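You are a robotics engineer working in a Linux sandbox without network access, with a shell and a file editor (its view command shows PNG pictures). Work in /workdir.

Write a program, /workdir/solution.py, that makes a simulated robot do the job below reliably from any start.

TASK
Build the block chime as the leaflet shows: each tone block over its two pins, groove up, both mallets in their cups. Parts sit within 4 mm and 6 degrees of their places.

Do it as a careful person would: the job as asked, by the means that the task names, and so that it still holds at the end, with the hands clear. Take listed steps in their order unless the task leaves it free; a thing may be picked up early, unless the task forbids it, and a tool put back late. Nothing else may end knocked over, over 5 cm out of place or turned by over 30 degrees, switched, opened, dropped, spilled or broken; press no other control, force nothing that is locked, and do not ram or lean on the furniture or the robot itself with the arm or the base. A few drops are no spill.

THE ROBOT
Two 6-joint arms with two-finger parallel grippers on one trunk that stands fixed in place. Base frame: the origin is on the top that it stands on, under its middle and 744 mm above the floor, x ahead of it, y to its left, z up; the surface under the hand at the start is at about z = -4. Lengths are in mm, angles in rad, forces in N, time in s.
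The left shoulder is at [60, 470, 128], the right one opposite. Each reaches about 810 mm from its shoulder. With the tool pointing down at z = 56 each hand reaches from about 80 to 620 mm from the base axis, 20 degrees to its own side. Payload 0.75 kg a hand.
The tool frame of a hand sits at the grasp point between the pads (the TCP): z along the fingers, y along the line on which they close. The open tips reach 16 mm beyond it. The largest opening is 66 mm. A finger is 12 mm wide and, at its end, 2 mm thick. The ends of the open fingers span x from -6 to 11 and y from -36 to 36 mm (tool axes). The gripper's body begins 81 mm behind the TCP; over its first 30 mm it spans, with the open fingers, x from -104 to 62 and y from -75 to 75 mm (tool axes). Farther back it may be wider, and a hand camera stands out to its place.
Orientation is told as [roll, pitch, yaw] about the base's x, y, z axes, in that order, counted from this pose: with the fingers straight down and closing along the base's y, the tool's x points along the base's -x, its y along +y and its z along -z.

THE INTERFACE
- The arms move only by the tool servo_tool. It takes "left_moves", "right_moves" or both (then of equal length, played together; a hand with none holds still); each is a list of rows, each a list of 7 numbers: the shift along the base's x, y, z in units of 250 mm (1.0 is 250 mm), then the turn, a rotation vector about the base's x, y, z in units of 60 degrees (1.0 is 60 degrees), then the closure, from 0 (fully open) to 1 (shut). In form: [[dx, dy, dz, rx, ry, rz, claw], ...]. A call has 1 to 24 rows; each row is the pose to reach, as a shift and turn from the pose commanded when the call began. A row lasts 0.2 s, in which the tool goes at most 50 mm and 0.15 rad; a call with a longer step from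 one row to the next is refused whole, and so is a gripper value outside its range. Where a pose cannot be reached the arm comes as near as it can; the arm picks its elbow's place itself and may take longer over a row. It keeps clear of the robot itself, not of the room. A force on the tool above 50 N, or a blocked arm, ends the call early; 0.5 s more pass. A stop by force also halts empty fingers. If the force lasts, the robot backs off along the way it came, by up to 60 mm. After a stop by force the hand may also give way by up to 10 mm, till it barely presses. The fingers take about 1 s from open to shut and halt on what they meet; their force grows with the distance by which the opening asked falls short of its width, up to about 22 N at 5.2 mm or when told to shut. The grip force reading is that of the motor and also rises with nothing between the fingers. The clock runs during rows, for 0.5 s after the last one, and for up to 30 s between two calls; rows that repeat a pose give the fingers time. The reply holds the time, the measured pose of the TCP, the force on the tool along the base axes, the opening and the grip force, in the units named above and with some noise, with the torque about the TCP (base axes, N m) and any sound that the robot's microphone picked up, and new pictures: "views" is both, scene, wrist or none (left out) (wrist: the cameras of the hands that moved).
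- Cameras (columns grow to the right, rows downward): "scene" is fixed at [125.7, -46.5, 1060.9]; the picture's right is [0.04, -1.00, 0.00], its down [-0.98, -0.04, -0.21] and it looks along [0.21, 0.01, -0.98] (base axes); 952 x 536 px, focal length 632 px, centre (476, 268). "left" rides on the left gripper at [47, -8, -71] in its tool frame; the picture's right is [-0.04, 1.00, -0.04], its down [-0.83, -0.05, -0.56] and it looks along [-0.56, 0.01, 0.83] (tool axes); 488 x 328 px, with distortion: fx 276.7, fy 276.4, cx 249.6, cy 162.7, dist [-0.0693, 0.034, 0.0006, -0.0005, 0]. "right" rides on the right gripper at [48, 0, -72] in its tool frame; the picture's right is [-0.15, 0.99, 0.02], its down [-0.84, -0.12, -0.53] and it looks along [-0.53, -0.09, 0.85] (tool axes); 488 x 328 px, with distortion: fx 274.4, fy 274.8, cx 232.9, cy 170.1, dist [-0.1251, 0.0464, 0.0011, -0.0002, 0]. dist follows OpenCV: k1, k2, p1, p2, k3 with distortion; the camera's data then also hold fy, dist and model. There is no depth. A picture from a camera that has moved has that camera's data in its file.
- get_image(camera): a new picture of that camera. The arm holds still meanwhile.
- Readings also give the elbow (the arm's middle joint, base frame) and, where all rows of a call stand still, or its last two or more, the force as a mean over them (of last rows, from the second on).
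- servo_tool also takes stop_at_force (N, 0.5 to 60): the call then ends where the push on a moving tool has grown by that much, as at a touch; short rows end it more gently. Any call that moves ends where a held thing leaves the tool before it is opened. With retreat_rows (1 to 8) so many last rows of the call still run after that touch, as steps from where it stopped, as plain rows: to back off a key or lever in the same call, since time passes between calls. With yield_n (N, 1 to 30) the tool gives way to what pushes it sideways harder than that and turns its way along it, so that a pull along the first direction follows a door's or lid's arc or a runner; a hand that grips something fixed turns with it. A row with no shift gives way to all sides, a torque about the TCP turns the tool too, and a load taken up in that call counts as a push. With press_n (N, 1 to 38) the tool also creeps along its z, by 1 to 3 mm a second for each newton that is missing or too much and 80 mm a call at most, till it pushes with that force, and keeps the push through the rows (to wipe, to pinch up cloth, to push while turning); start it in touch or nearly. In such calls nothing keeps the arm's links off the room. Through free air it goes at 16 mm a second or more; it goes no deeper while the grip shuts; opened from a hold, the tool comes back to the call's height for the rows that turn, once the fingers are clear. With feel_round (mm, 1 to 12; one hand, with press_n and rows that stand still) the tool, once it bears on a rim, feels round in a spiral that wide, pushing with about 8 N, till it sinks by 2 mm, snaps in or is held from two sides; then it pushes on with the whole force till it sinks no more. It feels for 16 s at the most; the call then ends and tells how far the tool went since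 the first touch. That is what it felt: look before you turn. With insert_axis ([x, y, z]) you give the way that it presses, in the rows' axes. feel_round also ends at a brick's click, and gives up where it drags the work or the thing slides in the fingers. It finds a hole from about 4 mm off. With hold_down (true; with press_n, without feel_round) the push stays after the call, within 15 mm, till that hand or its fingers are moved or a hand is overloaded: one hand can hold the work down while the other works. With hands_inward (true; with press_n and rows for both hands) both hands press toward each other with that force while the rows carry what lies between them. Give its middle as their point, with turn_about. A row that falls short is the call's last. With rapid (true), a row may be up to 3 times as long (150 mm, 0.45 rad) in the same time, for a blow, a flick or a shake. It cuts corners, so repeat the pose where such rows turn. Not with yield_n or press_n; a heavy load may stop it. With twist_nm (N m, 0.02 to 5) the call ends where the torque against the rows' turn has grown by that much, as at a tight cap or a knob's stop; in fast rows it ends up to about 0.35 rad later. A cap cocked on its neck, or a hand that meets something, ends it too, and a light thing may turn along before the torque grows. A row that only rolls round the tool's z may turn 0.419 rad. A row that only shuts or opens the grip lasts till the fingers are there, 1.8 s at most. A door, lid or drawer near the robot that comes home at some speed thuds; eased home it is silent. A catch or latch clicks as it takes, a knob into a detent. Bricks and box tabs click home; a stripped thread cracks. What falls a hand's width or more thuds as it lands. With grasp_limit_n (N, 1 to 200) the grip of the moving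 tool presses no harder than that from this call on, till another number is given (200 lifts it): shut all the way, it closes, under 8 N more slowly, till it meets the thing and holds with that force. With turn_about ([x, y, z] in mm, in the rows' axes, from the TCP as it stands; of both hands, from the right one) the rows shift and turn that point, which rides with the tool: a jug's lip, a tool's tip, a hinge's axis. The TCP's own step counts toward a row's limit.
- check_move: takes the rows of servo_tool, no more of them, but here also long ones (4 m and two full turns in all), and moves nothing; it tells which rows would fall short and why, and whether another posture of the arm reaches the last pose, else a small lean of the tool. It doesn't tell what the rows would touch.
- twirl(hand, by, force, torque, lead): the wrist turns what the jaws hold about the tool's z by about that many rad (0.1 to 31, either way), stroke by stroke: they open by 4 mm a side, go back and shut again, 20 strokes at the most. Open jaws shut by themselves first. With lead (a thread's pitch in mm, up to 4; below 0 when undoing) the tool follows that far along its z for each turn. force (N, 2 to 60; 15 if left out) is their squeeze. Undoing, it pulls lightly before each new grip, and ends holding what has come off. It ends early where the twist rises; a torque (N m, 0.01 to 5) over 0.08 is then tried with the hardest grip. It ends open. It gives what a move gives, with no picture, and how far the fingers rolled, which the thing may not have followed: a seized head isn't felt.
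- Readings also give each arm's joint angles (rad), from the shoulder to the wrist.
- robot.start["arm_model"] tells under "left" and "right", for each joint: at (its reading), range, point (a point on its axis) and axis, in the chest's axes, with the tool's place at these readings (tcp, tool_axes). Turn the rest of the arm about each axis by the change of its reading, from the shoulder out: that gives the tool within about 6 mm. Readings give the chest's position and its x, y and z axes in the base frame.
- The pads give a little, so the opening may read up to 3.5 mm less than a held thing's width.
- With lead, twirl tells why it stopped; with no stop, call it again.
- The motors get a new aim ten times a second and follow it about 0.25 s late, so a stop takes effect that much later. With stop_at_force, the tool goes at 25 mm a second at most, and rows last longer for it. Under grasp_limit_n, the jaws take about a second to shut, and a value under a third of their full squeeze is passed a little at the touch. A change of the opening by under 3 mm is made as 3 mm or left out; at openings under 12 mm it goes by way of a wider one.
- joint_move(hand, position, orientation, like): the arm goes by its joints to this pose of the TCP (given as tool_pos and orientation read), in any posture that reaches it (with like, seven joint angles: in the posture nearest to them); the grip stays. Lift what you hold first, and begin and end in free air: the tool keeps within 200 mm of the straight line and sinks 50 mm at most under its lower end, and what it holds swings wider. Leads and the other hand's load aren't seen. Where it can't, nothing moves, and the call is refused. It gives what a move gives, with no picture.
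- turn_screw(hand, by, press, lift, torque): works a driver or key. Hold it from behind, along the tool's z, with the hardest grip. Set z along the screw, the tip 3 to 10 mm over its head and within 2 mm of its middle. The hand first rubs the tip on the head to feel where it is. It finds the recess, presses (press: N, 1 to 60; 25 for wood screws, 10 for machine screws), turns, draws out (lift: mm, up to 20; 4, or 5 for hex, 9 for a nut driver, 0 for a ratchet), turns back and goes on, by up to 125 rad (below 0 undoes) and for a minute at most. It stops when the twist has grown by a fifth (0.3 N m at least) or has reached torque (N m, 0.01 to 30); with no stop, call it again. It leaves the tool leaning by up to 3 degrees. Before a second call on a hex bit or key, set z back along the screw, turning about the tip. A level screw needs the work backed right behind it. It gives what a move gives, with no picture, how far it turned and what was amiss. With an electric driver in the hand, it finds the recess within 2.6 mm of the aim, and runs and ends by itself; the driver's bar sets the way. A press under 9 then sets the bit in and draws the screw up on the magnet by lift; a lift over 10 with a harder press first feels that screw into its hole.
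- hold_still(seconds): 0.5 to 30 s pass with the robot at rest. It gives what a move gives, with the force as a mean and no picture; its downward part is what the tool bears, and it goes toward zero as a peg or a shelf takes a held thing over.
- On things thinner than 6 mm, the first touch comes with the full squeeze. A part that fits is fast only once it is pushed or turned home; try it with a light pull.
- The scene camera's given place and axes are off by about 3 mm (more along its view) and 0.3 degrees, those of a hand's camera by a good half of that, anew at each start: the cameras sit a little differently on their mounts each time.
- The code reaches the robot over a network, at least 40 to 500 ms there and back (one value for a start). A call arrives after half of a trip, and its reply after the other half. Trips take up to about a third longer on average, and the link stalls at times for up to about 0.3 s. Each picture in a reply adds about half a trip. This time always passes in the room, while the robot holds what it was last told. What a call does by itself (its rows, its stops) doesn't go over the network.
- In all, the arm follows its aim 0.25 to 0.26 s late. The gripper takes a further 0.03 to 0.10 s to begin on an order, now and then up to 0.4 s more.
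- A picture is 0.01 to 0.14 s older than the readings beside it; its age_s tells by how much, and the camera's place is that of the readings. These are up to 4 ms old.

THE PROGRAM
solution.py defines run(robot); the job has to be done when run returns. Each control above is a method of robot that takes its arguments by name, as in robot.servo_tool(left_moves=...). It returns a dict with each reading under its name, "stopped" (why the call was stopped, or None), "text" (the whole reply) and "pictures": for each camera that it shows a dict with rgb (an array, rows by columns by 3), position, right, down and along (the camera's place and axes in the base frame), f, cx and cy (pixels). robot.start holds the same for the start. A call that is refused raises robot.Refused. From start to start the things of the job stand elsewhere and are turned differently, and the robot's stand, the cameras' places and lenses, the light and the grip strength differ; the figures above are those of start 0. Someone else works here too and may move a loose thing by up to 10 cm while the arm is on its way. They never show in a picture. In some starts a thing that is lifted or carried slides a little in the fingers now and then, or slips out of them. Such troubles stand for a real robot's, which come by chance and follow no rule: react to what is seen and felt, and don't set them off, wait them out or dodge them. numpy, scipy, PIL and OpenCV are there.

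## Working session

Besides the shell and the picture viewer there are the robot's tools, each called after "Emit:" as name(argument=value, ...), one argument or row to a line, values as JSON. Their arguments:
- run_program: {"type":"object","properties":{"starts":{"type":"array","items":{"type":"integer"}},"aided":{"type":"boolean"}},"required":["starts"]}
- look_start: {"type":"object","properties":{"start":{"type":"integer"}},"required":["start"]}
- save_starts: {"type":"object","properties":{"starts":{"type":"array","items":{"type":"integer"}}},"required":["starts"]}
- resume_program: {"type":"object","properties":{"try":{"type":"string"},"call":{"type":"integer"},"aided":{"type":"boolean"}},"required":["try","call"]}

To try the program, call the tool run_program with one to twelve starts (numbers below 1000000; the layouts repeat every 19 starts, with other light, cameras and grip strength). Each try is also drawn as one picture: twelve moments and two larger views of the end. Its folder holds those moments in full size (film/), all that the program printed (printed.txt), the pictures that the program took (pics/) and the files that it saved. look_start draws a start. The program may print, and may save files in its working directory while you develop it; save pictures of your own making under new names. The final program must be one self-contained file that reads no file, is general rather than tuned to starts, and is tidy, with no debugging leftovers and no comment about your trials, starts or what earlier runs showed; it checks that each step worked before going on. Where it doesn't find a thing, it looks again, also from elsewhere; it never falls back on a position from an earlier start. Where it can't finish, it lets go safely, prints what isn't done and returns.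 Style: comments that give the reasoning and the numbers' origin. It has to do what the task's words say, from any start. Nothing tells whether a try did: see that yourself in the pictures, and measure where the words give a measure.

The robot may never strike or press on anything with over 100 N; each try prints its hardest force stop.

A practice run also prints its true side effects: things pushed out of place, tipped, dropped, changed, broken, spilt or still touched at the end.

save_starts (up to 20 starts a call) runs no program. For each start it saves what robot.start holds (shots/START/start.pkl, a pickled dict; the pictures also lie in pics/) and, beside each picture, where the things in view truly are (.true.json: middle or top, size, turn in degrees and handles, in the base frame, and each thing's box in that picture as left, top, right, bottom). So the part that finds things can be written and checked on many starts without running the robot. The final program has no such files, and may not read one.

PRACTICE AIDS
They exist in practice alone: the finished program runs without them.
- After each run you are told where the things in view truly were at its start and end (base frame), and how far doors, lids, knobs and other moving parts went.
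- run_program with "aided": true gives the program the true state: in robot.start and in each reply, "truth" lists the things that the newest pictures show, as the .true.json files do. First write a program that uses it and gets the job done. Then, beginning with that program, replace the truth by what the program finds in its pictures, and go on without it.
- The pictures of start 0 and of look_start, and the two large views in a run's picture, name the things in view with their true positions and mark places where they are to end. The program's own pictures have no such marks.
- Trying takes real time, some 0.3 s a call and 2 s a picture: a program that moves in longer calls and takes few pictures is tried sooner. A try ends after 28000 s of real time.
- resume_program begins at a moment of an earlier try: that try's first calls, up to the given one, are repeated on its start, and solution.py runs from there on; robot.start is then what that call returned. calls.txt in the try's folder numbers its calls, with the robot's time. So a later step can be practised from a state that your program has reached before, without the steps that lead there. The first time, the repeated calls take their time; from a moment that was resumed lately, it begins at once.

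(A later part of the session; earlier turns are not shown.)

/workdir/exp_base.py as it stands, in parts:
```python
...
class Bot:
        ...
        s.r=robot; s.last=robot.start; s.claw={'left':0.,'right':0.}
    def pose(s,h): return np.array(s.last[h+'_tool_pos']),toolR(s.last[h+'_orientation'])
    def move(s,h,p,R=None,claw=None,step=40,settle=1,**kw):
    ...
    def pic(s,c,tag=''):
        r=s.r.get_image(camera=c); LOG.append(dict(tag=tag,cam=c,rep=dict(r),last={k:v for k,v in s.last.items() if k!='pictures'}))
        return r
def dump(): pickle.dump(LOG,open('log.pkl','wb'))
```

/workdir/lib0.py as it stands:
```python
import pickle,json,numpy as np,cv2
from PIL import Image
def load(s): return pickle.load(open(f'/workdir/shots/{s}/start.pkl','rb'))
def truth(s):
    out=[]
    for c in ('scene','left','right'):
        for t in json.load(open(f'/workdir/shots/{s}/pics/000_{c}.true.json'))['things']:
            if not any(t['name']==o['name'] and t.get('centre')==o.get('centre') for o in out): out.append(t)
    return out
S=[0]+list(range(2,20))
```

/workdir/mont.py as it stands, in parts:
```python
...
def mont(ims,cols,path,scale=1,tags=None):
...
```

Emit:
run_program(
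  starts=[5,13,17],
  aided=true,
)

```text
start 5: the program ran to its end; ended at 150 s after 135 calls; force stops 0; side effects: none; picture: runs/004_start5/film.png
truly, at the start (base frame, mm): chime base middle [446.0, -269.0, 21.0], turned -87.0 degrees; pinned rail middle [176.0, -258.0, 20.0], turned -64.0 degrees; pinned rail middle [279.0, -195.0, 20.0], turned -80.0 degrees; red grooved tone block middle [288.0, -552.0, 7.0], turned -170.0 degrees; orange grooved tone block middle [484.0, 47.0, 7.0], turned 0.0 degrees; yellow grooved tone block middle [503.0, -537.0, 7.0], turned -2.0 degrees; green grooved tone block middle [466.0, -36.0, 7.0], turned -6.0 degrees; blue grooved tone block middle [438.0, -476.0, 7.0], turned 9.0 degrees; purple grooved tone block middle [377.0, 116.0, 7.0], turned 180.0 degrees; mallet middle [306.0, -432.0, 76.0], turned -83.0 degrees; mallet middle [314.0, -501.0, 76.0], turned -83.0 degrees; press base middle [374.0, 474.0, 95.0], turned -83.0 degrees; leaflet middle [591.0, 499.0, 122.0], turned -83.0 degrees; press beam middle [259.0, 460.0, 7.0], turned -83.0 degrees; slim copper foil packet middle [409.0, 301.0, 7.0], turned 7.0 degrees; white collar middle [183.0, 421.0, 4.0], turned -83.0 degrees
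truly, at the end (base frame, mm): chime base middle [446.0, -269.0, 21.0], turned -87.0 degrees; pinned rail middle [176.0, -258.0, 20.0], turned -64.0 degrees; pinned rail middle [279.0, -195.0, 20.0], turned -80.0 degrees; red grooved tone block middle [288.0, -552.0, 7.0], turned -170.0 degrees; orange grooved tone block middle [484.0, 47.0, 7.0], turned 0.0 degrees; yellow grooved tone block middle [503.0, -537.0, 7.0], turned -2.0 degrees; green grooved tone block middle [466.0, -36.0, 7.0], turned -6.0 degrees; blue grooved tone block middle [438.0, -476.0, 7.0], turned 9.0 degrees; purple grooved tone block middle [377.0, 116.0, 7.0], turned 180.0 degrees; mallet middle [306.0, -432.0, 76.0], turned -83.0 degrees; mallet middle [314.0, -501.0, 76.0], turned -83.0 degrees; press base middle [374.0, 474.0, 95.0], turned -83.0 degrees; press beam middle [259.0, 460.0, 7.0], turned -83.0 degrees; white collar middle [183.0, 421.0, 4.0], turned -83.0 degrees; leaflet middle [591.0, 499.0, 122.0], turned -83.0 degrees; wing nut middle [191.0, 353.0, 9.0], turned -83.0 degrees
(1, 0, 0) [357.1, -316.9, 107.3] [-0.014, 0.01, 0.0] [4.5, 3.2, 0.6] [0.48, 0.01, 0.0, 1.974, -0.009, 1.175, 0.483]
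(1, 0, 0) [357.9, -318.3, 107.3] [-0.014, 0.01, 0.0] [1.8, 1.9, -1.8] [0.476, 0.01, 0.0, 1.974, -0.009, 1.175, 0.478]
(1, 0, 0) [357.9, -318.3, 107.3] [-0.014, 0.01, 0.0] [-1.2, -0.4, -0.9] [0.476, 0.01, 0.0, 1.974, -0.009, 1.173, 0.478]
(-1, 0, 0) [358.0, -318.2, 107.3] [-0.014, 0.008, 0.0] [1.5, -0.3, -0.9] [0.476, 0.01, 0.0, 1.974, -0.009, 1.173, 0.478]
(-1, 0, 0) [358.2, -318.1, 107.3] [-0.014, 0.008, 0.0] [5.4, 2.6, -0.1] [0.476, 0.01, 0.0, 1.974, -0.009, 1.173, 0.478]
(-1, 0, 0) [358.2, -318.1, 107.3] [-0.014, 0.008, 0.0] [4.4, 2.8, -0.3] [0.476, 0.01, 0.0, 1.974, -0.009, 1.173, 0.478]
(-1, 0, 0) [358.1, -318.1, 107.3] [-0.014, 0.008, 0.0] [5.0, 1.5, -0.6] [0.476, 0.01, 0.0, 1.974, -0.009, 1.173, 0.478]
(0, 1, 0) [358.1, -318.1, 107.3] [-0.014, 0.008, 0.0] [5.5, 3.0, -1.1] [0.476, 0.01, 0.0, 1.974, -0.009, 1.173, 0.478]
(0, 1, 0) [357.5, -317.3, 107.3] [-0.014, 0.008, 0.0] [4.4, 2.5, -0.6] [0.478, 0.01, 0.0, 1.974, -0.009, 1.173, 0.482]
(0, 1, 0) [357.0, -316.5, 107.4] [-0.014, 0.008, 0.0] [4.2, 1.9, -0.5] [0.482, 0.01, 0.0, 1.974, -0.009, 1.173, 0.485]
(0, -1, 0) [356.7, -316.8, 106.7] [-0.014, 0.01, 0.0] [5.4, 2.0, 0.5] [0.482, 0.01, 0.0, 1.976, -0.009, 1.171, 0.485]
(0, -1, 0) [356.6, -316.9, 106.6] [-0.014, 0.01, 0.0] [5.4, 2.7, -0.7] [0.482, 0.01, 0.0, 1.976, -0.009, 1.171, 0.485]
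(0, -1, 0) [356.6, -316.9, 106.6] [-0.014, 0.01, 0.0] [6.2, 2.9, 0.6] [0.482, 0.01, 0.0, 1.976, -0.009, 1.171, 0.485]
(0, -1, 0) [356.8, -317.5, 106.7] [-0.014, 0.01, 0.0] [5.1, 3.3, 0.4] [0.48, 0.009, 0.0, 1.977, -0.009, 1.171, 0.482]
(0, 0, -2) [356.6, -317.4, 105.9] [-0.014, 0.01, 0.0] [4.5, 3.9, 0.8] [0.48, 0.009, 0.0, 1.979, -0.009, 1.169, 0.482]
(0, 0, -2) [356.4, -317.9, 104.7] [-0.014, 0.008, 0.0] [4.9, 2.2, 0.6] [0.48, 0.009, 0.0, 1.984, -0.009, 1.162, 0.482]
(0, 0, -2) [356.3, -317.8, 103.5] [-0.012, 0.005, 0.0] [3.5, 1.8, 0.9] [0.48, 0.009, 0.0, 1.988, -0.009, 1.155, 0.482]
(0, 0, 2) [356.8, -318.7, 103.4] [-0.012, 0.005, 0.0] [2.6, 2.5, -1.2] [0.476, 0.009, 0.0, 1.988, -0.009, 1.155, 0.478]
(0, 0, 2) [355.8, -319.0, 103.8] [-0.014, 0.01, 0.0] [2.3, 0.7, -2.2] [0.476, 0.009, 0.0, 1.988, -0.009, 1.161, 0.478]
(0, 0, 2) [355.0, -319.4, 103.6] [-0.016, 0.014, 0.0] [2.3, 1.2, -3.2] [0.476, 0.009, 0.0, 1.988, -0.009, 1.164, 0.478]

start 13: the program ran to its end; ended at 156 s after 135 calls; force stops 0; side effects: none; picture: runs/004_start13/film.png
truly, at the start (base frame, mm): chime base middle [419.0, -132.0, 16.0], turned -84.0 degrees; pinned rail middle [187.0, -137.0, 15.0], turned -91.0 degrees; pinned rail middle [265.0, -165.0, 15.0], turned -79.0 degrees; red grooved tone block middle [435.0, -364.0, 2.0], turned -166.0 degrees; orange grooved tone block middle [461.0, 142.0, 2.0], turned 9.0 degrees; yellow grooved tone block middle [526.0, -433.0, 2.0], turned -7.0 degrees; green grooved tone block middle [402.0, 82.0, 2.0], turned 2.0 degrees; blue grooved tone block middle [446.0, -516.0, 2.0], turned 171.0 degrees; purple grooved tone block middle [446.0, 220.0, 2.0], turned -11.0 degrees; mallet middle [271.0, -339.0, 71.0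], turned -86.0 degrees; mallet middle [272.0, -408.0, 71.0], turned -86.0 degrees; slim dark foil packet middle [251.0, 295.0, 3.0], turned 4.0 degrees; slim copper foil packet middle [420.0, 306.0, 3.0], turned 4.0 degrees; slim silver foil packet middle [246.0, 375.0, 3.0], turned 4.0 degrees; slim copper foil packet middle [416.0, 386.0, 3.0], turned 4.0 degrees; leaflet middle [641.0, -131.0, 123.0], turned -88.0 degrees
truly, at the end (base frame, mm): chime base middle [419.0, -132.0, 16.0], turned -84.0 degrees; pinned rail middle [187.0, -137.0, 15.0], turned -91.0 degrees; pinned rail middle [265.0, -165.0, 15.0], turned -79.0 degrees; red grooved tone block middle [435.0, -364.0, 2.0], turned -166.0 degrees; orange grooved tone block middle [461.0, 142.0, 2.0], turned 9.0 degrees; yellow grooved tone block middle [526.0, -433.0, 2.0], turned -7.0 degrees; green grooved tone block middle [402.0, 82.0, 2.0], turned 2.0 degrees; blue grooved tone block middle [446.0, -516.0, 2.0], turned 171.0 degrees; purple grooved tone block middle [446.0, 220.0, 2.0], turned -11.0 degrees; mallet middle [271.0, -339.0, 71.0], turned -86.0 degrees; mallet middle [272.0, -408.0, 71.0], turned -86.0 degrees; press beam middle [275.0, 552.0, 4.0], turned -86.0 degrees; press base middle [390.0, 559.0, 91.0], turned -86.0 degrees; wing nut middle [201.0, 450.0, 4.0], turned -86.0 degrees; white collar middle [197.0, 517.0, 0.0], turned -86.0 degrees; slim copper foil packet middle [416.0, 386.0, 3.0], turned 4.0 degrees
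(1, 0, 0) [331.3, -179.3, 105.3] [-0.012, 0.011, -0.007] [5.7, 6.3, 0.8] [0.82, 0.206, 0.0, 1.721, 0.0, 1.23, 0.827]
(1, 0, 0) [331.5, -179.1, 105.3] [-0.01, 0.009, -0.005] [4.3, 4.8, 1.3] [0.82, 0.206, 0.0, 1.721, 0.0, 1.229, 0.826]
(1, 0, 0) [331.8, -179.4, 105.3] [-0.01, 0.009, -0.005] [1.7, 2.1, -1.9] [0.82, 0.206, 0.0, 1.721, 0.0, 1.229, 0.824]
(-1, 0, 0) [332.1, -179.7, 105.2] [-0.01, 0.009, -0.005] [2.3, 1.7, -0.9] [0.819, 0.206, 0.0, 1.721, 0.0, 1.229, 0.824]
(-1, 0, 0) [332.1, -179.7, 105.2] [-0.01, 0.009, -0.005] [4.2, 3.2, -0.7] [0.819, 0.206, 0.0, 1.721, 0.0, 1.229, 0.824]
(-1, 0, 0) [332.1, -179.7, 105.2] [-0.01, 0.009, -0.005] [4.7, 5.1, 0.4] [0.819, 0.206, 0.0, 1.721, 0.0, 1.229, 0.824]
(-1, 0, 0) [331.4, -180.3, 104.8] [-0.012, 0.011, -0.005] [5.4, 4.9, 0.8] [0.819, 0.204, 0.0, 1.726, 0.0, 1.229, 0.824]
(0, 1, 0) [330.7, -179.7, 104.9] [-0.012, 0.011, -0.005] [4.5, 4.0, -0.6] [0.82, 0.204, 0.0, 1.726, 0.0, 1.229, 0.826]
(0, 1, 0) [330.7, -179.6, 104.9] [-0.012, 0.011, -0.005] [0.9, 2.7, -2.1] [0.82, 0.204, 0.0, 1.726, 0.0, 1.229, 0.826]
(0, 1, 0) [330.5, -179.5, 104.9] [-0.012, 0.011, -0.005] [0.3, -0.7, -2.4] [0.822, 0.204, 0.0, 1.726, 0.0, 1.229, 0.826]
(0, -1, 0) [330.4, -179.3, 104.9] [-0.012, 0.011, -0.005] [2.7, 1.8, -1.0] [0.822, 0.204, 0.0, 1.726, 0.0, 1.229, 0.826]
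(0, -1, 0) [330.4, -179.3, 104.9] [-0.012, 0.011, -0.005] [3.7, 2.3, -1.8] [0.822, 0.204, 0.0, 1.726, 0.0, 1.229, 0.826]
(0, -1, 0) [330.4, -179.3, 105.2] [-0.012, 0.009, -0.005] [4.6, 6.7, -0.8] [0.822, 0.202, 0.0, 1.726, 0.0, 1.229, 0.826]
(0, -1, 0) [329.8, -179.8, 105.4] [-0.012, 0.009, -0.005] [4.3, 6.1, 0.1] [0.822, 0.201, 0.0, 1.73, 0.0, 1.229, 0.826]
(0, 0, -2) [329.3, -180.5, 103.9] [-0.01, 0.009, -0.005] [5.5, 6.6, 0.2] [0.822, 0.201, 0.0, 1.735, 0.0, 1.222, 0.826]
(0, 0, -2) [330.1, -179.8, 103.7] [-0.007, 0.005, -0.005] [4.4, 4.6, 0.1] [0.822, 0.201, 0.0, 1.735, 0.0, 1.216, 0.826]
(0, 0, -2) [329.7, -180.0, 101.8] [-0.007, 0.005, -0.005] [3.6, 3.8, 1.7] [0.822, 0.201, 0.0, 1.742, 0.0, 1.21, 0.826]
(0, 0, 2) [329.7, -180.0, 101.8] [-0.007, 0.005, -0.005] [3.4, 2.5, -1.2] [0.822, 0.201, 0.0, 1.742, 0.0, 1.21, 0.826]
(0, 0, 2) [328.8, -180.9, 101.9] [-0.01, 0.009, -0.005] [1.1, 0.6, -2.9] [0.822, 0.201, 0.0, 1.742, 0.0, 1.215, 0.826]
(0, 0, 2) [327.9, -181.6, 102.0] [-0.016, 0.012, -0.005] [1.9, 0.6, -3.2] [0.822, 0.201, 0.0, 1.742, 0.0, 1.222, 0.826]

start 17: the program ran to its end; ended at 187 s after 135 calls; force stops 0; side effects: none; picture: runs/004_start17/film.png
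truly, at the start (base frame, mm): chime base middle [411.0, -126.0, 16.0], turned -86.0 degrees; pinned rail middle [210.0, -124.0, 15.0], turned -87.0 degrees; pinned rail middle [269.0, -125.0, 15.0], turned -90.0 degrees; red grooved tone block middle [94.0, -132.0, 3.0], turned 84.0 degrees; orange grooved tone block middle [401.0, 131.0, 3.0], turned 6.0 degrees; yellow grooved tone block middle [421.0, -313.0, 3.0], turned -175.0 degrees; green grooved tone block middle [429.0, 82.0, 3.0], turned -1.0 degrees; blue grooved tone block middle [399.0, -403.0, 3.0], turned 151.0 degrees; purple grooved tone block middle [544.0, 205.0, 3.0], turned 10.0 degrees; mallet middle [268.0, -338.0, 65.0], turned -86.0 degrees; mallet middle [269.0, -401.0, 65.0], turned -86.0 degrees; slim copper foil packet middle [413.0, 311.0, 5.0], turned 4.0 degrees; slim dark foil packet middle [243.0, 299.0, 5.0], turned 4.0 degrees; leaflet middle [635.0, -37.0, 126.0], turned -87.0 degrees; slim copper foil packet middle [407.0, 390.0, 5.0], turned 4.0 degrees; slim silver foil packet middle [238.0, 379.0, 5.0], turned 4.0 degrees
truly, at the end (base frame, mm): chime base middle [411.0, -126.0, 16.0], turned -86.0 degrees; pinned rail middle [210.0, -124.0, 15.0], turned -87.0 degrees; pinned rail middle [269.0, -125.0, 15.0], turned -90.0 degrees; red grooved tone block middle [94.0, -132.0, 3.0], turned 84.0 degrees; orange grooved tone block middle [401.0, 131.0, 3.0], turned 6.0 degrees; yellow grooved tone block middle [421.0, -313.0, 3.0], turned -175.0 degrees; green grooved tone block middle [429.0, 82.0, 3.0], turned -1.0 degrees; blue grooved tone block middle [399.0, -403.0, 3.0], turned 151.0 degrees; purple grooved tone block middle [544.0, 205.0, 3.0], turned 10.0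 degrees; mallet middle [268.0, -338.0, 65.0], turned -86.0 degrees; mallet middle [269.0, -401.0, 65.0], turned -86.0 degrees; press base middle [381.0, 564.0, 93.0], turned -86.0 degrees; press beam middle [266.0, 556.0, 5.0], turned -86.0 degrees; slim copper foil packet middle [407.0, 390.0, 5.0], turned 4.0 degrees; slim silver foil packet middle [238.0, 379.0, 5.0], turned 4.0 degrees; leaflet middle [599.0, 579.0, 126.0], turned -86.0 degrees
(1, 0, 0) [321.7, -173.8, 104.3] [-0.016, 0.01, -0.003] [4.3, 5.4, -0.3] [0.848, 0.201, 0.0, 1.731, -0.002, 1.229, 0.852]
(1, 0, 0) [321.7, -173.9, 104.3] [-0.016, 0.01, -0.003] [2.7, 4.5, 0.0] [0.848, 0.201, 0.0, 1.731, -0.002, 1.229, 0.852]
(1, 0, 0) [322.2, -174.6, 104.4] [-0.016, 0.01, -0.003] [1.5, 1.6, -0.9] [0.846, 0.201, 0.0, 1.731, -0.002, 1.229, 0.85]
(-1, 0, 0) [322.2, -174.6, 104.4] [-0.016, 0.01, -0.003] [2.1, 3.2, -1.4] [0.846, 0.201, 0.0, 1.731, -0.002, 1.229, 0.85]
(-1, 0, 0) [322.3, -174.5, 104.4] [-0.016, 0.01, -0.003] [3.8, 5.3, -0.2] [0.846, 0.201, 0.0, 1.731, -0.002, 1.229, 0.85]
(-1, 0, 0) [322.3, -174.5, 104.4] [-0.016, 0.01, -0.003] [4.4, 5.4, -0.5] [0.846, 0.201, 0.0, 1.731, -0.002, 1.229, 0.85]
(-1, 0, 0) [321.8, -175.0, 104.3] [-0.016, 0.01, -0.003] [5.2, 5.6, 0.0] [0.846, 0.199, 0.0, 1.735, -0.002, 1.227, 0.85]
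(0, 1, 0) [321.8, -175.0, 104.3] [-0.016, 0.01, -0.003] [5.0, 5.1, -0.3] [0.846, 0.199, 0.0, 1.735, -0.002, 1.227, 0.85]
(0, 1, 0) [321.8, -175.0, 104.3] [-0.016, 0.01, -0.005] [3.4, 3.6, -0.6] [0.846, 0.199, 0.0, 1.735, -0.002, 1.227, 0.852]
(0, 1, 0) [320.4, -173.9, 104.0] [-0.016, 0.01, -0.005] [1.2, -0.4, -1.1] [0.85, 0.199, 0.0, 1.735, -0.002, 1.227, 0.855]
(0, -1, 0) [320.4, -173.9, 104.0] [-0.016, 0.01, -0.005] [1.2, 1.7, -1.2] [0.85, 0.199, 0.0, 1.735, -0.002, 1.227, 0.855]
(0, -1, 0) [320.4, -173.9, 104.0] [-0.016, 0.01, -0.005] [2.1, 2.5, -1.0] [0.85, 0.199, 0.0, 1.735, -0.002, 1.227, 0.855]
(0, -1, 0) [320.4, -173.9, 104.0] [-0.016, 0.01, -0.005] [3.7, 5.2, -1.0] [0.85, 0.199, 0.0, 1.735, -0.002, 1.227, 0.855]
(0, -1, 0) [320.1, -174.2, 104.0] [-0.016, 0.01, -0.005] [4.5, 6.5, -0.4] [0.85, 0.197, 0.0, 1.737, -0.002, 1.227, 0.855]
(0, 0, -2) [320.4, -174.6, 102.9] [-0.016, 0.009, -0.003] [4.5, 4.7, -0.1] [0.85, 0.197, 0.0, 1.74, -0.002, 1.222, 0.853]
(0, 0, -2) [320.9, -174.2, 102.9] [-0.012, 0.007, -0.003] [3.7, 3.7, 0.0] [0.85, 0.197, 0.0, 1.74, -0.002, 1.218, 0.853]
(0, 0, -2) [320.4, -174.4, 101.3] [-0.012, 0.007, -0.003] [3.7, 3.6, 0.6] [0.85, 0.197, 0.0, 1.747, -0.002, 1.211, 0.853]
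(0, 0, 2) [320.3, -174.5, 101.3] [-0.012, 0.007, -0.003] [3.8, 4.0, -1.8] [0.85, 0.197, 0.0, 1.747, -0.002, 1.211, 0.853]
(0, 0, 2) [320.0, -175.3, 101.2] [-0.016, 0.01, -0.003] [2.4, 2.0, -1.9] [0.85, 0.197, 0.0, 1.747, -0.002, 1.216, 0.853]
(0, 0, 2) [319.1, -176.0, 101.9] [-0.018, 0.012, -0.003] [1.8, 2.0, -3.6] [0.85, 0.195, 0.0, 1.747, -0.002, 1.222, 0.853]
```

```bash
cd /workdir; python3 -c "
from lib0 import *
d=load(5);p=d['pictures']['scene'];s=1.08
def bp(u,v,z,c=(446,-269),yaw=-87):
    r=p['along']+p['right']*(u-p['cx'])/p['f']+p['down']*(v-p['cy'])/p['f']
    X=p['position']+r*(z*s-3-p['position'][2])/r[2]
    a=np.radians(yaw);D=X[:2]-c
    return np.round([(D[0]*np.cos(a)+D[1]*np.sin(a))/s,(-D[0]*np.sin(a)+D[1]*np.cos(a))/s],1)
for q in [(587,175,22),(689,196,22),(581,253,22),(688,252,22),(735,204,43),(735,242,43),(552,160,14),(742,193,14),(741,271,14),(544,269,14)]: print(bp(*q))
for q in [(521,311),(534,311),(548,311),(576,311),(603,311),(630,311),(643,311),(657,311)]: print(bp(*q,17,(279,-195),-80))
for q in [(467,136),(455,211),(465,146),(456,201)]: print(bp(*q,18,(484,47),0))
Image.fromarray(p['rgb'][120:420,440:840]).resize((1600,1200),Image.LANCZOS).save('v/a.png')
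"
```

```text
[-91.4  64.3]
[68.7 46.8]
[-91.4 -64.4]
[ 70.1 -44.7]
[133.   32.6]
[133.9 -28.3]
[-147.5   87.3]
[153.2  64.4]
[153.3 -63.3]
[-144.7  -93.5]
[-97.6  -0.4]
[-78.2  -0.6]
[-57.3  -0.8]
[-15.5  -1.3]
[24.8 -1.7]
[65.1 -2.2]
[84.6 -2.4]
[105.5  -2.6]
[61.5 -0.9]
[-67.2  -3.7]
[43.8 -0.7]
[-50.6  -2.5]
```

View /workdir/v/a.png

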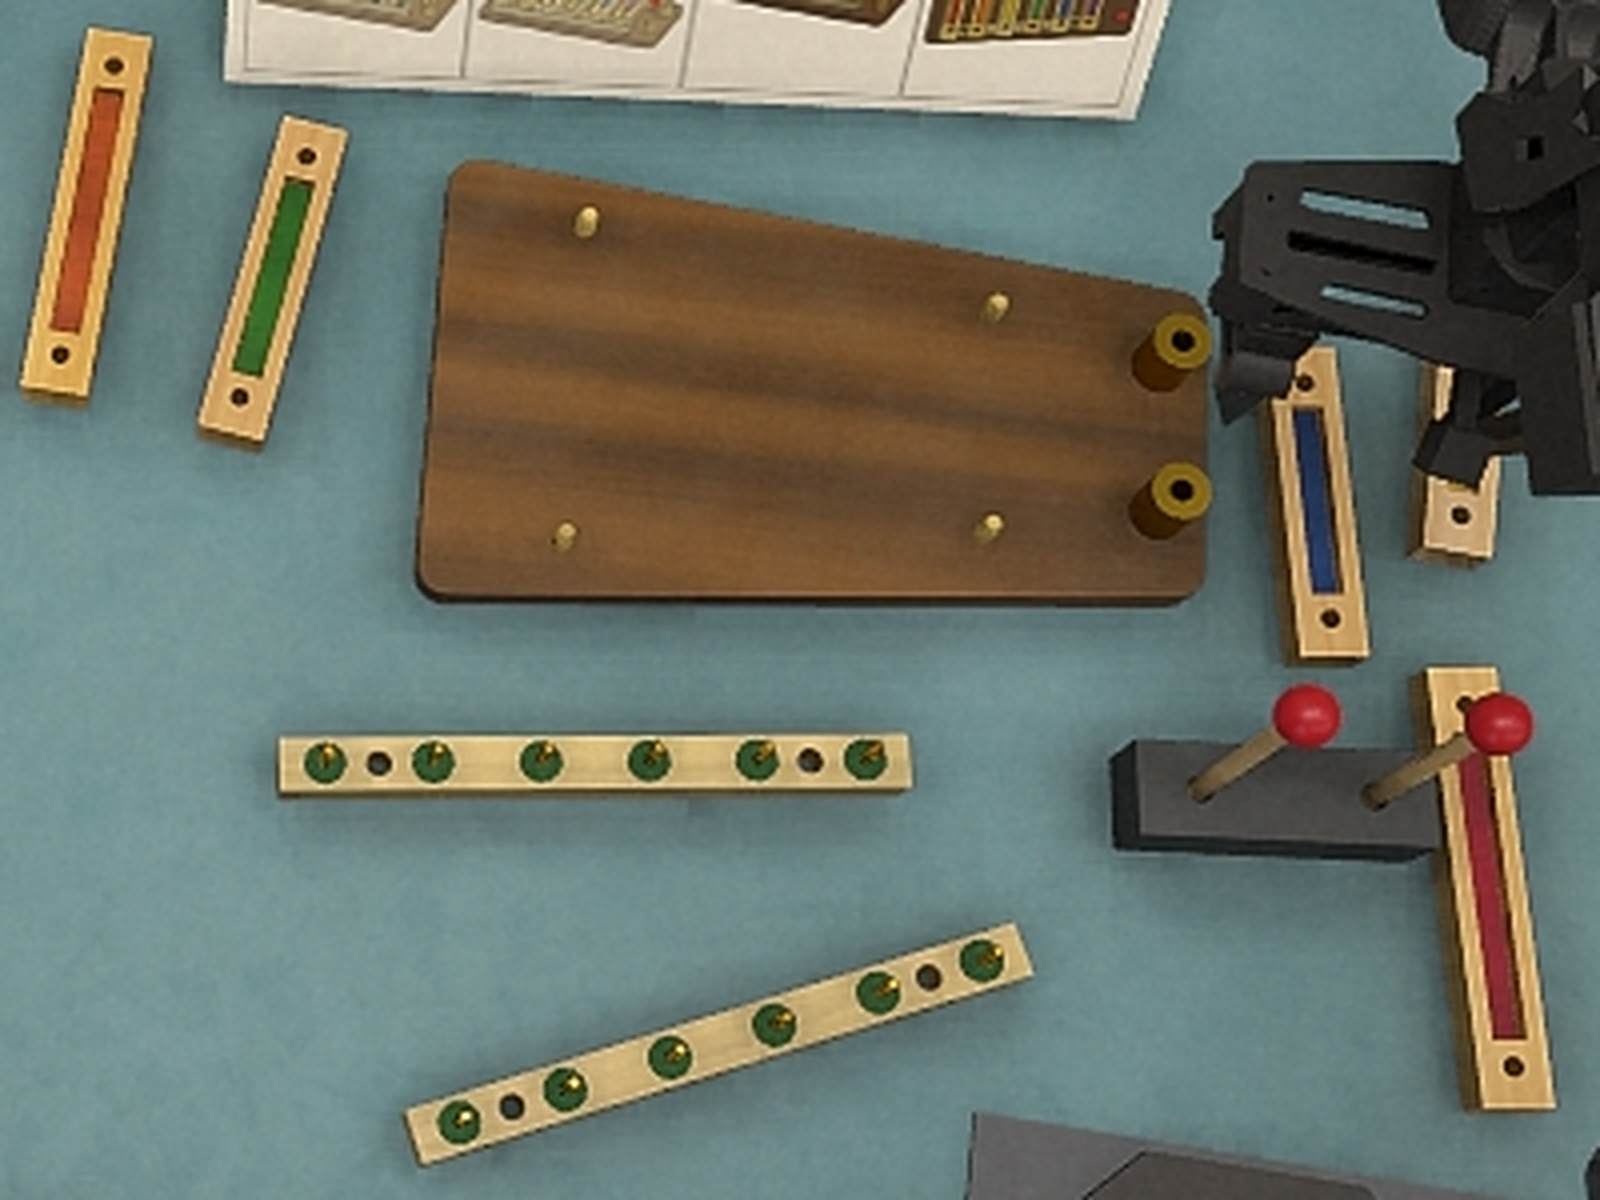

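```bash
cd /workdir; cat > geo.py <<'E'
import numpy as np, cv2
from scipy.spatial.transform import Rotation as Rot
R0=np.diag([-1.,1.,-1.])
def rv(w): return Rot.from_rotvec(w).as_matrix()
def rz(a): return rv([0,0,a])
def mk(R,p):
    T=np.eye(4);T[:3,:3]=R;T[:3,3]=p;return T
inv=np.linalg.inv
def ap(T,P): return P@T[:3,:3].T+T[:3,3]
def toolT(l,h): return mk(Rot.from_euler('xyz',l[h+'_orientation']).as_matrix()@R0,l[h+'_tool_pos'])
def camT(p):
    return mk(Rot.from_matrix(np.array([p['right'],p['down'],p['along']]).T).as_matrix(),p['position'])
D=dict(bl=82.5,bstep=5,bw=13,bh=18,bhole=13,bhr=4,gend=23,gw=6.5,
       rl=117.8,rw=10,rh=16,fr=8,fh=2,pr=2.5,ph=42.5,pitch=40.31,rhr=4.8,rhx=80.62,
       u0=-149.5,u1=149.5,v0=92,v1=62,th=12,d0u=-94,d0v=64.5,d1u=66,d1v=44.5,dr=4,dh=26,dtr=2.5,cu=131,cv=30,cr=12,chr=5,ch=43.5)
MAT=dict(top=(215,180,120),side=(130,110,70),table=(100,135,145),board=(120,78,48),boardside=(40,26,18),felt=(45,90,55),
         brass=(140,100,20),hole=(60,45,28),dowel=(165,140,85),cuptop=(160,125,30),cupside=(85,50,8),dark=(20,12,6),groove=(85,65,45))
MI={k:i for i,k in enumerate(MAT)}
LOGM=np.log(np.array(list(MAT.values()),float)+10)
class M:
    def __init__(s): s.P=[];s.T=[];s.N=[];s.m=[];s.sol=[];s.tag=[]
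    def add(s,P,T,N,a,b,tag):
        P=np.array(P,float);s.P.append(P);s.T.append(np.broadcast_to(T,P.shape));s.N.append(np.broadcast_to(N,P.shape));s.m.append(np.tile([MI[a],MI[b]],(len(P),1)));s.tag+=[tag]*len(P)
    def line(s,A,B,N,a,b,n,tag):
        A=np.array(A,float);B=np.array(B,float);t=(np.arange(n)+1)/(n+1)
        s.add(A+t[:,None]*(B-A),(B-A)/np.linalg.norm(B-A),np.array(N,float),a,b,tag)
    def circ(s,c,r,a,b,n,tag,a0=0,a1=2*np.pi):
        t=a0+(np.arange(n)+.5)/n*(a1-a0);N=np.c_[np.cos(t),np.sin(t),0*t]
        s.add(np.array(c)+r*N,np.c_[-np.sin(t),np.cos(t),0*t],N,a,b,tag)
    def sil(s,eye,c,r,z0,z1,a,b,n,tag):
        d=eye[:2]-c;t=np.arctan2(d[1],d[0]);o=np.arccos(min(1,r/np.hypot(*d)))
        for k in(-1,1):
            N=np.array([np.cos(t+k*o),np.sin(t+k*o),0]);q=np.array(c)+r*N[:2]
            s.line([*q,z0],[*q,z1],N,a,b,n,tag)
    def prism(s,eye,poly,h,top,side,ns,tag,trim=0):
        poly=np.array(poly,float);pl=[[0,0,1,h],[0,0,-1,0]]
        for i in range(len(poly)):
            A,B=poly[i],poly[(i+1)%len(poly)];t=(B-A)/np.linalg.norm(B-A);N=np.array([t[1],-t[0],0])
            pl.append([*N,N[:2]@A]);A=A+trim*t;B=B-trim*t
            front=(eye[:2]-A)@N[:2]>0
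            s.line([*A,h],[*B,h],N,top,side if front else 'table',ns[i%2],tag+('F' if front else 'B'))
            s.line([*A,0],[*B,0],N,side,'table',ns[i%2],tag+'bot')
        s.sol.append((np.array(pl),top,side))
    def cyl(s,c,r,z0,z1,top,side):
        t=np.arange(12)*np.pi/6;N=np.c_[np.cos(t),np.sin(t),0*t]
        s.sol.append((np.vstack([[[0,0,1,z1],[0,0,-1,-z0]],np.c_[N,N[:,:2]@np.array(c)+r*.98]]),top,side))
    def done(s):
        s.P,s.T,s.N,s.m=[np.vstack(x) for x in(s.P,s.T,s.N,s.m)];s.tag=np.array(s.tag);return s
def rect(a,b): return [(-a,-b),(a,-b),(a,b),(-a,b)]
def model(kind,eye,D=D):
    m=M();g=type('g',(),D)
    if kind=='base':
        m.prism(eye,[(g.u0,-g.v0),(g.u1,-g.v1),(g.u1,g.v1),(g.u0,g.v0)],g.th,'board','boardside',(40,22),'board',12)
        for k in(-1,1):
            for c in((g.d0u,k*g.d0v),(g.d1u,k*g.d1v)):
                t=np.arctan2(eye[1]-c[1],eye[0]-c[0])
                m.sil(eye,c,g.dr,g.th,g.dh-4,'dowel','board',3,'dsil');m.cyl(c,g.dr,g.th,g.dh-4,'dowel','dowel');m.cyl(c,g.dtr,g.th,g.dh,'dowel','dowel')
                m.circ([*c,g.dh],g.dtr,'dowel','board',3,'dtop',t+2.3,t+2*np.pi-2.3)
                m.circ([*c,g.th],g.dr,'dowel','board',4,'dbot',t-1.4,t+1.4)
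            c=(g.cu,k*g.cv);m.cyl(c,g.cr,g.th,g.ch,'cuptop','cupside')
            m.circ([*c,g.ch],g.cr,'cuptop','cupside',16,'cup');m.circ([*c,g.ch],g.chr,'dark','cuptop',12,'cuphole')
    elif kind=='rail':
        m.prism(eye,rect(g.rl,g.rw),g.rh,'top','side',(36,4),'rail')
        for i in range(6):
            c=((i-2.5)*g.pitch,0);t=np.arctan2(eye[1]-c[1],eye[0]-c[0])
            m.circ([*c,g.rh],g.fr,'felt','top',7,'feltF',t-1.57,t+1.57);m.circ([*c,g.rh+g.fh],g.fr,'felt','top',7,'feltB',t+1.57,t+4.71)
            m.cyl(c,g.fr,g.rh,g.rh+g.fh,'felt','felt');m.cyl(c,g.pr,g.rh,g.ph-1.5,'brass','brass')
            m.sil(eye,c,g.pr,g.rh+g.fh,g.ph-2,'brass','felt',4,'pin')
            m.circ([*c,g.ph],1.5,'brass','top',1,'pintop',t+3,t+2*np.pi-3)
        for k in(-1,1): m.circ([k*g.rhx,0,g.rh],g.rhr,'hole','top',12,'rhole')
    else:
        a=g.bl-g.bstep*kind
        m.prism(eye,rect(a,g.bw),g.bh,'top','side',(24,5),'blk')
        for k in(-1,1):
            m.circ([k*(a-g.bhole),0,g.bh],g.bhr,'hole','top',12,'bhole');e=a-g.gend
            m.line([-e,k*g.gw,g.bh],[e,k*g.gw,g.bh],[0,k,0],'groove','top',16,'gside')
            m.line([k*e,-g.gw,g.bh],[k*e,g.gw,g.bh],[k,0,0],'groove','top',3,'gend')
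    return m.done()
def cast(sol,eye,dirs):
    "distance along dirs (in units of dirs) and material"
    best=np.full(len(dirs),np.inf);mat=np.full(len(dirs),MI['table'])
    for pl,top,side in sol:
        den=dirs@pl[:,:3].T;num=pl[:,3]-pl[:,:3]@eye
        den=np.where(abs(den)<1e-9,1e-9,den);t=num/den
        tin=np.where(den<0,t,-np.inf);k=tin.argmax(1);tin=tin.max(1);tout=np.where(den>0,t,np.inf).min(1)
        hit=(tin<tout)&(tin>0)&(tin<best);best[hit]=tin[hit];mat[hit]=np.where(k[hit]==0,MI[top],MI[side])
    return best,mat
class Pic:
    def __init__(s,p,hand):
        s.rgb=p['rgb'];s.im=p['rgb'].astype(np.float32);s.T=camT(p);s.Tr=s.T.copy()
        s.f=np.array([p['f'],p.get('fy',p['f'])]);s.c=np.array([p['cx'],p['cy']])-0.5;s.dist=np.array(p.get('dist',np.zeros(5)),float)
        s.K=np.array([[s.f[0],0,s.c[0]],[0,s.f[1],s.c[1]],[0,0,1]])
        b=cv2.GaussianBlur(s.im,(0,0),1.2);mx=b.max(2);mn=b.min(2)
        dark=((mx<80)&(mx-mn<16)).astype(np.uint8)
        dark=cv2.morphologyEx(dark,cv2.MORPH_OPEN,np.ones((7,7),np.uint8))
        n,lab,st,_=cv2.connectedComponentsWithStats(dark)
        s.mask=cv2.dilate(np.isin(lab,[i for i in range(1,n) if st[i,4]>3000]).astype(np.uint8),np.ones((11,11),np.uint8))>0
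    def proj(s,X):
        x=X[:,:2]/np.maximum(X[:,2:],1e-3);r2=np.minimum((x**2).sum(1),2);k1,k2,p1,p2,_=s.dist
        u,v=x.T;k=1+k1*r2+k2*r2*r2
        return np.c_[u*k+2*p1*u*v+p2*(r2+2*u*u),v*k+p1*(r2+2*v*v)+2*p2*u*v]*s.f+s.c
    def ray(s,px):
        x=cv2.undistortPointsIter(px.reshape(-1,1,2).astype(float),s.K,s.dist,None,None,(3,20,1e-4)).reshape(-1,2);return np.c_[x,np.ones(len(x))]
def measure(pic,objs,sc,R,D=D,which=None):
    "objs: list of (kind,T). returns per object dict"
    ms=[];H,W=pic.mask.shape
    for kind,T in objs:
        Tco=inv(pic.T)@T;eye=inv(Tco)[:3,3]/sc;ms.append((model(kind,eye,D),Tco,eye))
    def hit(dirs):
        best=np.full(len(dirs),np.inf);mat=np.full(len(dirs),MI['table'])
        for m,Tco,eye in ms:
            t,k=cast(m.sol,eye,dirs@Tco[:3,:3]/sc);u=t<best;best[u]=t[u];mat[u]=k[u]
        return best,mat
    out=[]
    for j,(m,Tco,eye) in enumerate(ms):
        if which is not None and j not in which: continue
        X=ap(Tco,m.P*sc);px=pic.proj(X)
        idx=np.flatnonzero((X[:,2]>20)&(px[:,0]>3)&(px[:,0]<W-4)&(px[:,1]>3)&(px[:,1]<H-4))
        idx=idx[~pic.mask[px[idx,1].round().astype(int),px[idx,0].round().astype(int)]]
        if len(idx)<3: continue
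        t,_=hit(X[idx]);idx=idx[(1-t)*np.linalg.norm(X[idx],axis=1)<1.0]
        if len(idx)<3: continue
        X=X[idx];px=px[idx]
        tg=pic.proj(X+0.1*m.T[idx]@Tco[:3,:3].T)-px;tg/=np.linalg.norm(tg,axis=1)[:,None]+1e-12
        n=np.c_[tg[:,1],-tg[:,0]];n*=np.sign(((pic.proj(X+0.1*m.N[idx]@Tco[:3,:3].T)-px)*n).sum(1))[:,None]
        mats=[hit(pic.ray(px+o*n))[1] for o in(-2.0,-.7,.7,2.0)]
        painted=np.isin(m.m[idx,0],[MI['hole'],MI['dark'],MI['groove']])
        a=np.where(painted,m.m[idx,0],mats[1]);b=mats[2]
        ok=(mats[0]==mats[1])&(mats[2]==mats[3])&(a!=b)&(~painted|((mats[1]==m.m[idx,1])&(mats[2]==m.m[idx,1])))
        d=LOGM[b]-LOGM[a];w=d-0.75*d.mean(1,keepdims=True);w/=(w*d).sum(1,keepdims=True)+1e-9
        off=np.arange(-R-3,R+3.01,.5);prof=0
        for o in(-.8,0,.8):
            q=(px[:,None]+off[None,:,None]*n[:,None]+o*tg[:,None]).astype(np.float32)
            prof=prof+cv2.remap(pic.im,q[...,0],q[...,1],cv2.INTER_LINEAR,borderMode=cv2.BORDER_REPLICATE)/3
        lp=np.log(prof+10);resp=((lp[:,6:]-lp[:,:-6])*w[:,None]).sum(2)
        g=np.linalg.norm(prof[:,5:-1]+prof[:,4:-2]-prof[:,2:-4]-prof[:,1:-5],axis=2)/2;o=off[3:-3]
        q=(px[:,None]+o[None,:,None]*n[:,None]).round().astype(int);blocked=pic.mask[q[...,1].clip(0,H-1),q[...,0].clip(0,W-1)]
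        peak=(g>=np.roll(g,1,1))&(g>np.roll(g,-1,1))&(abs(o)<=R)&(g>10)&(resp>0.25)&~blocked
        score=np.where(peak,np.minimum(resp,.8)*(1-.5*abs(o)/R),0);k=score.argmax(1);r=np.arange(len(k));found=ok&(score[r,k]>0)
        k=k.clip(2,len(o)-3);g0,g1,g2=g[r,k-2],g[r,k],g[r,k+2]
        sh=o[k]+np.clip(.5*(g0-g2)/np.minimum(g0-2*g1+g2,-1e-6),-.5,.5)
        q=px+sh[:,None]*n;r0=pic.ray(q);pl=np.cross(r0,pic.ray(q+tg)-r0);pl*=pic.f[0]/np.linalg.norm(pl[:,:2],axis=1)[:,None]
        pl*=np.sign((pl[:,:2]*n).sum(1))[:,None]
        out.append(dict(j=j,idx=idx[found],P=m.P[idx[found]],pl=pl[found],q=q[found],px=px[ok],eye=eye,n=ok.sum(),tag=m.tag[idx[found]],sh=sh[found]))
    return out
def resid(e,Tco,sc):
    X=ap(Tco,e['P']*sc);return (X*e['pl']).sum(1)/X[:,2],X
def fitcam(pic,objs,sc,Rs=(25,16,10,6,4,3),D=D,sig=(8,.08),T0=None):
    T0=pic.T.copy() if T0 is None else T0
    for R in Rs:
        es=measure(pic,objs,sc,R,D)
        if not es: return [],None
        for it in range(6):
            rs=[];Js=[]
            for e in es:
                r,X=resid(e,inv(pic.T)@objs[e['j']][1],sc);g=e['pl']/X[:,2:];rs.append(r);Js.append(np.c_[-g,-np.cross(X,g)])
            r=np.concatenate(rs);J=np.vstack(Js);c=max(.5,R/2/1.35**it);w=1/(1+(r/c)**2)**2/c**2/4
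            E=inv(T0)@pic.T;x=np.r_[E[:3,3],Rot.from_matrix(E[:3,:3]).as_rotvec()];Pi=1/np.repeat(sig,3)**2
            Hh=J.T@(J*w[:,None]);dx=-np.linalg.solve(Hh+np.diag(Pi),J.T@(w*r)+Pi*x)
            pic.T=pic.T@mk(rv(dx[3:]),dx[:3])
    pic.q=((abs(r)<1).sum(),sum(e['n'] for e in es),np.median(abs(r)) if len(r) else 9);pic.H=Hh
    return es,r
def draw(pic,es,k=2):
    im=cv2.resize(pic.rgb,None,fx=k,fy=k,interpolation=cv2.INTER_CUBIC)
    for e in es:
        for p in e['px']: cv2.circle(im,tuple((((p+.5)*k-.5)*16).astype(int)),20,(255,0,0),-1,cv2.LINE_AA,4)
        for p in e['q']: cv2.circle(im,tuple((((p+.5)*k-.5)*16).astype(int)),12,(0,255,0),-1,cv2.LINE_AA,4)
    return im
COL=['red','orange','yellow','green','blue','purple']
def objs_from_truth(tr):
    o=[]
    for t in tr:
        n=t['name'];k='base' if n=='chime base' else 'rail' if n=='pinned rail' else COL.index(n.split()[0]) if 'tone block' in n else None
        if k is None: continue
        T=mk(rz(np.radians(t['yaw'])),[*t['centre'][:2],t['foot_top_z'][0]])
        if not any(kk==k and np.linalg.norm(TT[:3,3]-T[:3,3])<5 for kk,TT in o): o.append((k,T))
    return o
E
cat > cal1.py <<'E'
from geo import *; from mont import *
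import time
s=int(sys.argv[1])
L=pickle.load(open(f'runs/004_start{s}/log.pkl','rb'))
tr=sum([l['rep']['truth'] for l in L],[]);objs=objs_from_truth(tr);sc=[t for t in tr if t['name']=='chime base'][0]['size'][0]/299
pics=[];ims=[];tags=[];E=np.eye(4)
for l in L:
    if l['cam']!='right':continue
    best=None
    for w in [None,(0,0,0),(.05,0,0),(-.05,0,0),(0,.05,0),(0,-.05,0)]:
        p=Pic(l['rep']['pictures']['right'],1);p.l=l['last'];p.tag=l['tag'];p.T=p.Tr@(E if w is None else mk(rv(w),[0,0,0]))
        p.q=(0,1,9);t=time.time();es,r=fitcam(p,objs,sc)
        if best is None or p.q[0]>best[0].q[0]:best=(p,es)
        if p.q[0]>.6*p.q[1]:break
    p,es=best;e=inv(p.Tr)@p.T
    if p.q[0]>.6*p.q[1]:E=e
    print(len(pics),l['tag'],p.q[:2],round(p.q[2],2),np.round(p.T[:3,3]-p.Tr[:3,3],1),np.round(np.degrees(Rot.from_matrix(p.T[:3,:3]@p.Tr[:3,:3].T).as_rotvec()),2),round(time.time()-t,1))
    pics.append(p);ims.append(draw(p,es));tags.append(len(pics)-1)
pickle.dump((pics,objs,sc),open(f'v/cal{s}.pkl','wb'))
mont([ims[i] for i in (1,3,5,8)],2,'v/a.png',.9)
E
export OMP_NUM_THREADS=1; python3 cal1.py 5 | sed 's/np.int64//g'
```

```text
0 cal ((309), (439)) 0.43 [ 3.7 -5.1 -0.3] [ 2.3   3.41 -1.34] 0.3
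1 cal ((101), (165)) 0.36 [ 3.6 -2.8 -2.4] [ 1.67  3.26 -2.71] 0.2
2 cal ((100), (117)) 0.26 [  0.3  -3.9 -10.9] [ 1.85  1.1  -2.96] 0.1
3 cal ((531), (666)) 0.45 [ 2.2 -4.5 -1.8] [ 1.59  3.3  -0.94] 0.4
4 cal ((420), (500)) 0.37 [ 2.7 -8.  -7.1] [ 3.18  2.49 -0.98] 0.3
5 cal ((103), (141)) 0.32 [ 4.7 -8.6 -6.6] [ 3.24  2.87 -1.31] 0.2
6 cal ((169), (245)) 0.47 [ 5.4 -8.3 -2.4] [ 2.81  3.44 -1.73] 0.2
7 cal ((227), (282)) 0.48 [ 4.4 -3.1 -3.1] [ 1.16  3.34 -2.34] 0.2
8 cal ((431), (582)) 0.43 [ 2.7 -3.1 -1.7] [ 1.28  3.18 -0.96] 0.3
9 cal ((250), (362)) 0.33 [  2.4  -3.9 -10.8] [ 2.26  2.72 -2.21] 0.2
10 cal ((181), (283)) 0.6 [ 1.4 -4.4 -7. ] [ 1.65  2.68 -2.89] 0.2
11 cal ((613), (744)) 0.4 [ 2.2 -2.5 -9.9] [ 3.03  2.47 -1.56] 0.4
12 cal ((532), (666)) 0.41 [ 1.4 -2.5 -8.8] [ 3.4   2.06 -0.99] 0.3
13 cal ((588), (737)) 0.4 [ 0.8 -6.7 -7.9] [ 2.41  2.53 -1.42] 0.4
14 cal ((232), (368)) 0.53 [ 1.7 -5.3 -4.6] [ 1.22  2.71 -2.19] 0.3
15 cal ((452), (573)) 0.38 [ -1.   -6.4 -12. ] [ 3.01  1.96 -1.85] 0.3
16 cal ((386), (527)) 0.47 [-0.7 -3.  -8.5] [ 2.71  1.85 -2.5 ] 0.3
17 cal ((124), (193)) 0.61 [ 3.7 -2.8 -2.6] [ 1.32  3.38 -2.46] 0.2
18 cal ((482), (559)) 0.38 [ 2.9 -7.2 -4.7] [ 2.65  2.97 -1.12] 0.3
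19 cal ((211), (318)) 0.49 [ 3.  -2.7 -4. ] [ 1.46  2.82 -2.04] 0.2
20 cal ((319), (390)) 0.23 [ 3.2 -7.2 -4.7] [ 2.45  3.12 -1.15] 0.2
21 cal ((506), (708)) 0.37 [ 1.6 -3.8 -5. ] [ 2.2   2.41 -1.71] 0.3
22 cal ((183), (295)) 0.55 [ 4.2 -0.3 -4.1] [ 1.26  2.81 -2.05] 0.2
23 cal ((597), (743)) 0.41 [ 0.9 -6.1 -9.4] [ 2.51  2.44 -1.7 ] 0.3
24 cal ((376), (520)) 0.49 [ 3.3 -3.6 -3.3] [ 1.25  3.18 -1.77] 0.3
25 cal ((615), (754)) 0.39 [ 0.6 -4.1 -8.8] [ 3.08  2.23 -1.47] 0.4
26 hyst ((123), (180)) 0.56 [ 0.2  2.2 -9.6] [ 0.4   1.26 -3.35] 0.1
27 hyst ((116), (184)) 0.61 [ 1.4  1.4 -7.5] [ 0.75  1.85 -3.16] 0.1
28 hyst ((105), (171)) 0.65 [ 1.6  0.3 -7. ] [ 0.89  1.89 -3.1 ] 0.1
29 hyst ((120), (193)) 0.72 [ 2.7 -0.5 -4.5] [ 1.39  2.61 -2.94] 0.2
30 hyst ((120), (187)) 0.6 [ 1.9 -0.  -5.8] [ 1.04  2.24 -2.96] 0.1
31 hyst ((97), (168)) 0.7 [ 1.8  0.5 -7. ] [ 0.88  2.01 -3.21] 0.1
32 hyst ((122), (185)) 0.61 [ 1.   1.3 -8.2] [ 0.65  1.68 -3.2 ] 0.1
33 hyst ((110), (178)) 0.61 [ 1.1  1.1 -7.6] [ 0.81  1.79 -3.11] 0.1
34 hyst ((117), (172)) 0.54 [ 0.3  2.1 -9.5] [ 0.36  1.25 -3.39] 0.1
35 hyst ((115), (187)) 0.69 [ 1.6  1.1 -7.4] [ 0.82  1.95 -3.18] 0.1
36 hyst ((111), (179)) 0.67 [ 1.4  1.6 -7.5] [ 0.75  1.78 -3.22] 0.1
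37 hyst ((108), (173)) 0.63 [ 1.2  0.9 -8. ] [ 0.68  1.73 -3.21] 0.1
38 cal ((388), (518)) 0.42 [ 2.  -5.  -0.9] [ 2.31  3.03 -1.11] 0.3
39 red ((457), (595)) 0.4 [ 0.8  2.5 -8. ] [ 3.3  -0.46 -1.67] 0.3
40 red ((138), (221)) 0.44 [ 3.   4.3 -1.2] [ 2.59  0.57 -1.43] 0.2
41 yellow ((234), (319)) 0.35 [ 1.6  1.5 -1.2] [ 2.23  0.97 -1.53] 0.2
42 yellow ((245), (336)) 0.38 [ 0.7 -2.9 -0.2] [ 3.    0.95 -1.21] 0.2
43 blue ((348), (480)) 0.43 [-2.6 -3.1 -4.3] [ 3.39  0.63 -1.58] 0.2
44 blue ((337), (453)) 0.38 [-5.1 -3.4 -1.5] [ 3.18  0.21 -0.8 ] 0.2
45 mallet ((386), (537)) 0.42 [ 1.9  2.4 -4.7] [ 2.69  1.22 -1.59] 0.3
46 mallet ((198), (299)) 0.52 [-3.7 -3.1 -1.9] [ 2.65  2.23 -1.3 ] 0.2
47 mallet ((345), (436)) 0.32 [-1.  -3.7 -6.8] [ 1.58  2.59 -1.86] 0.2
```

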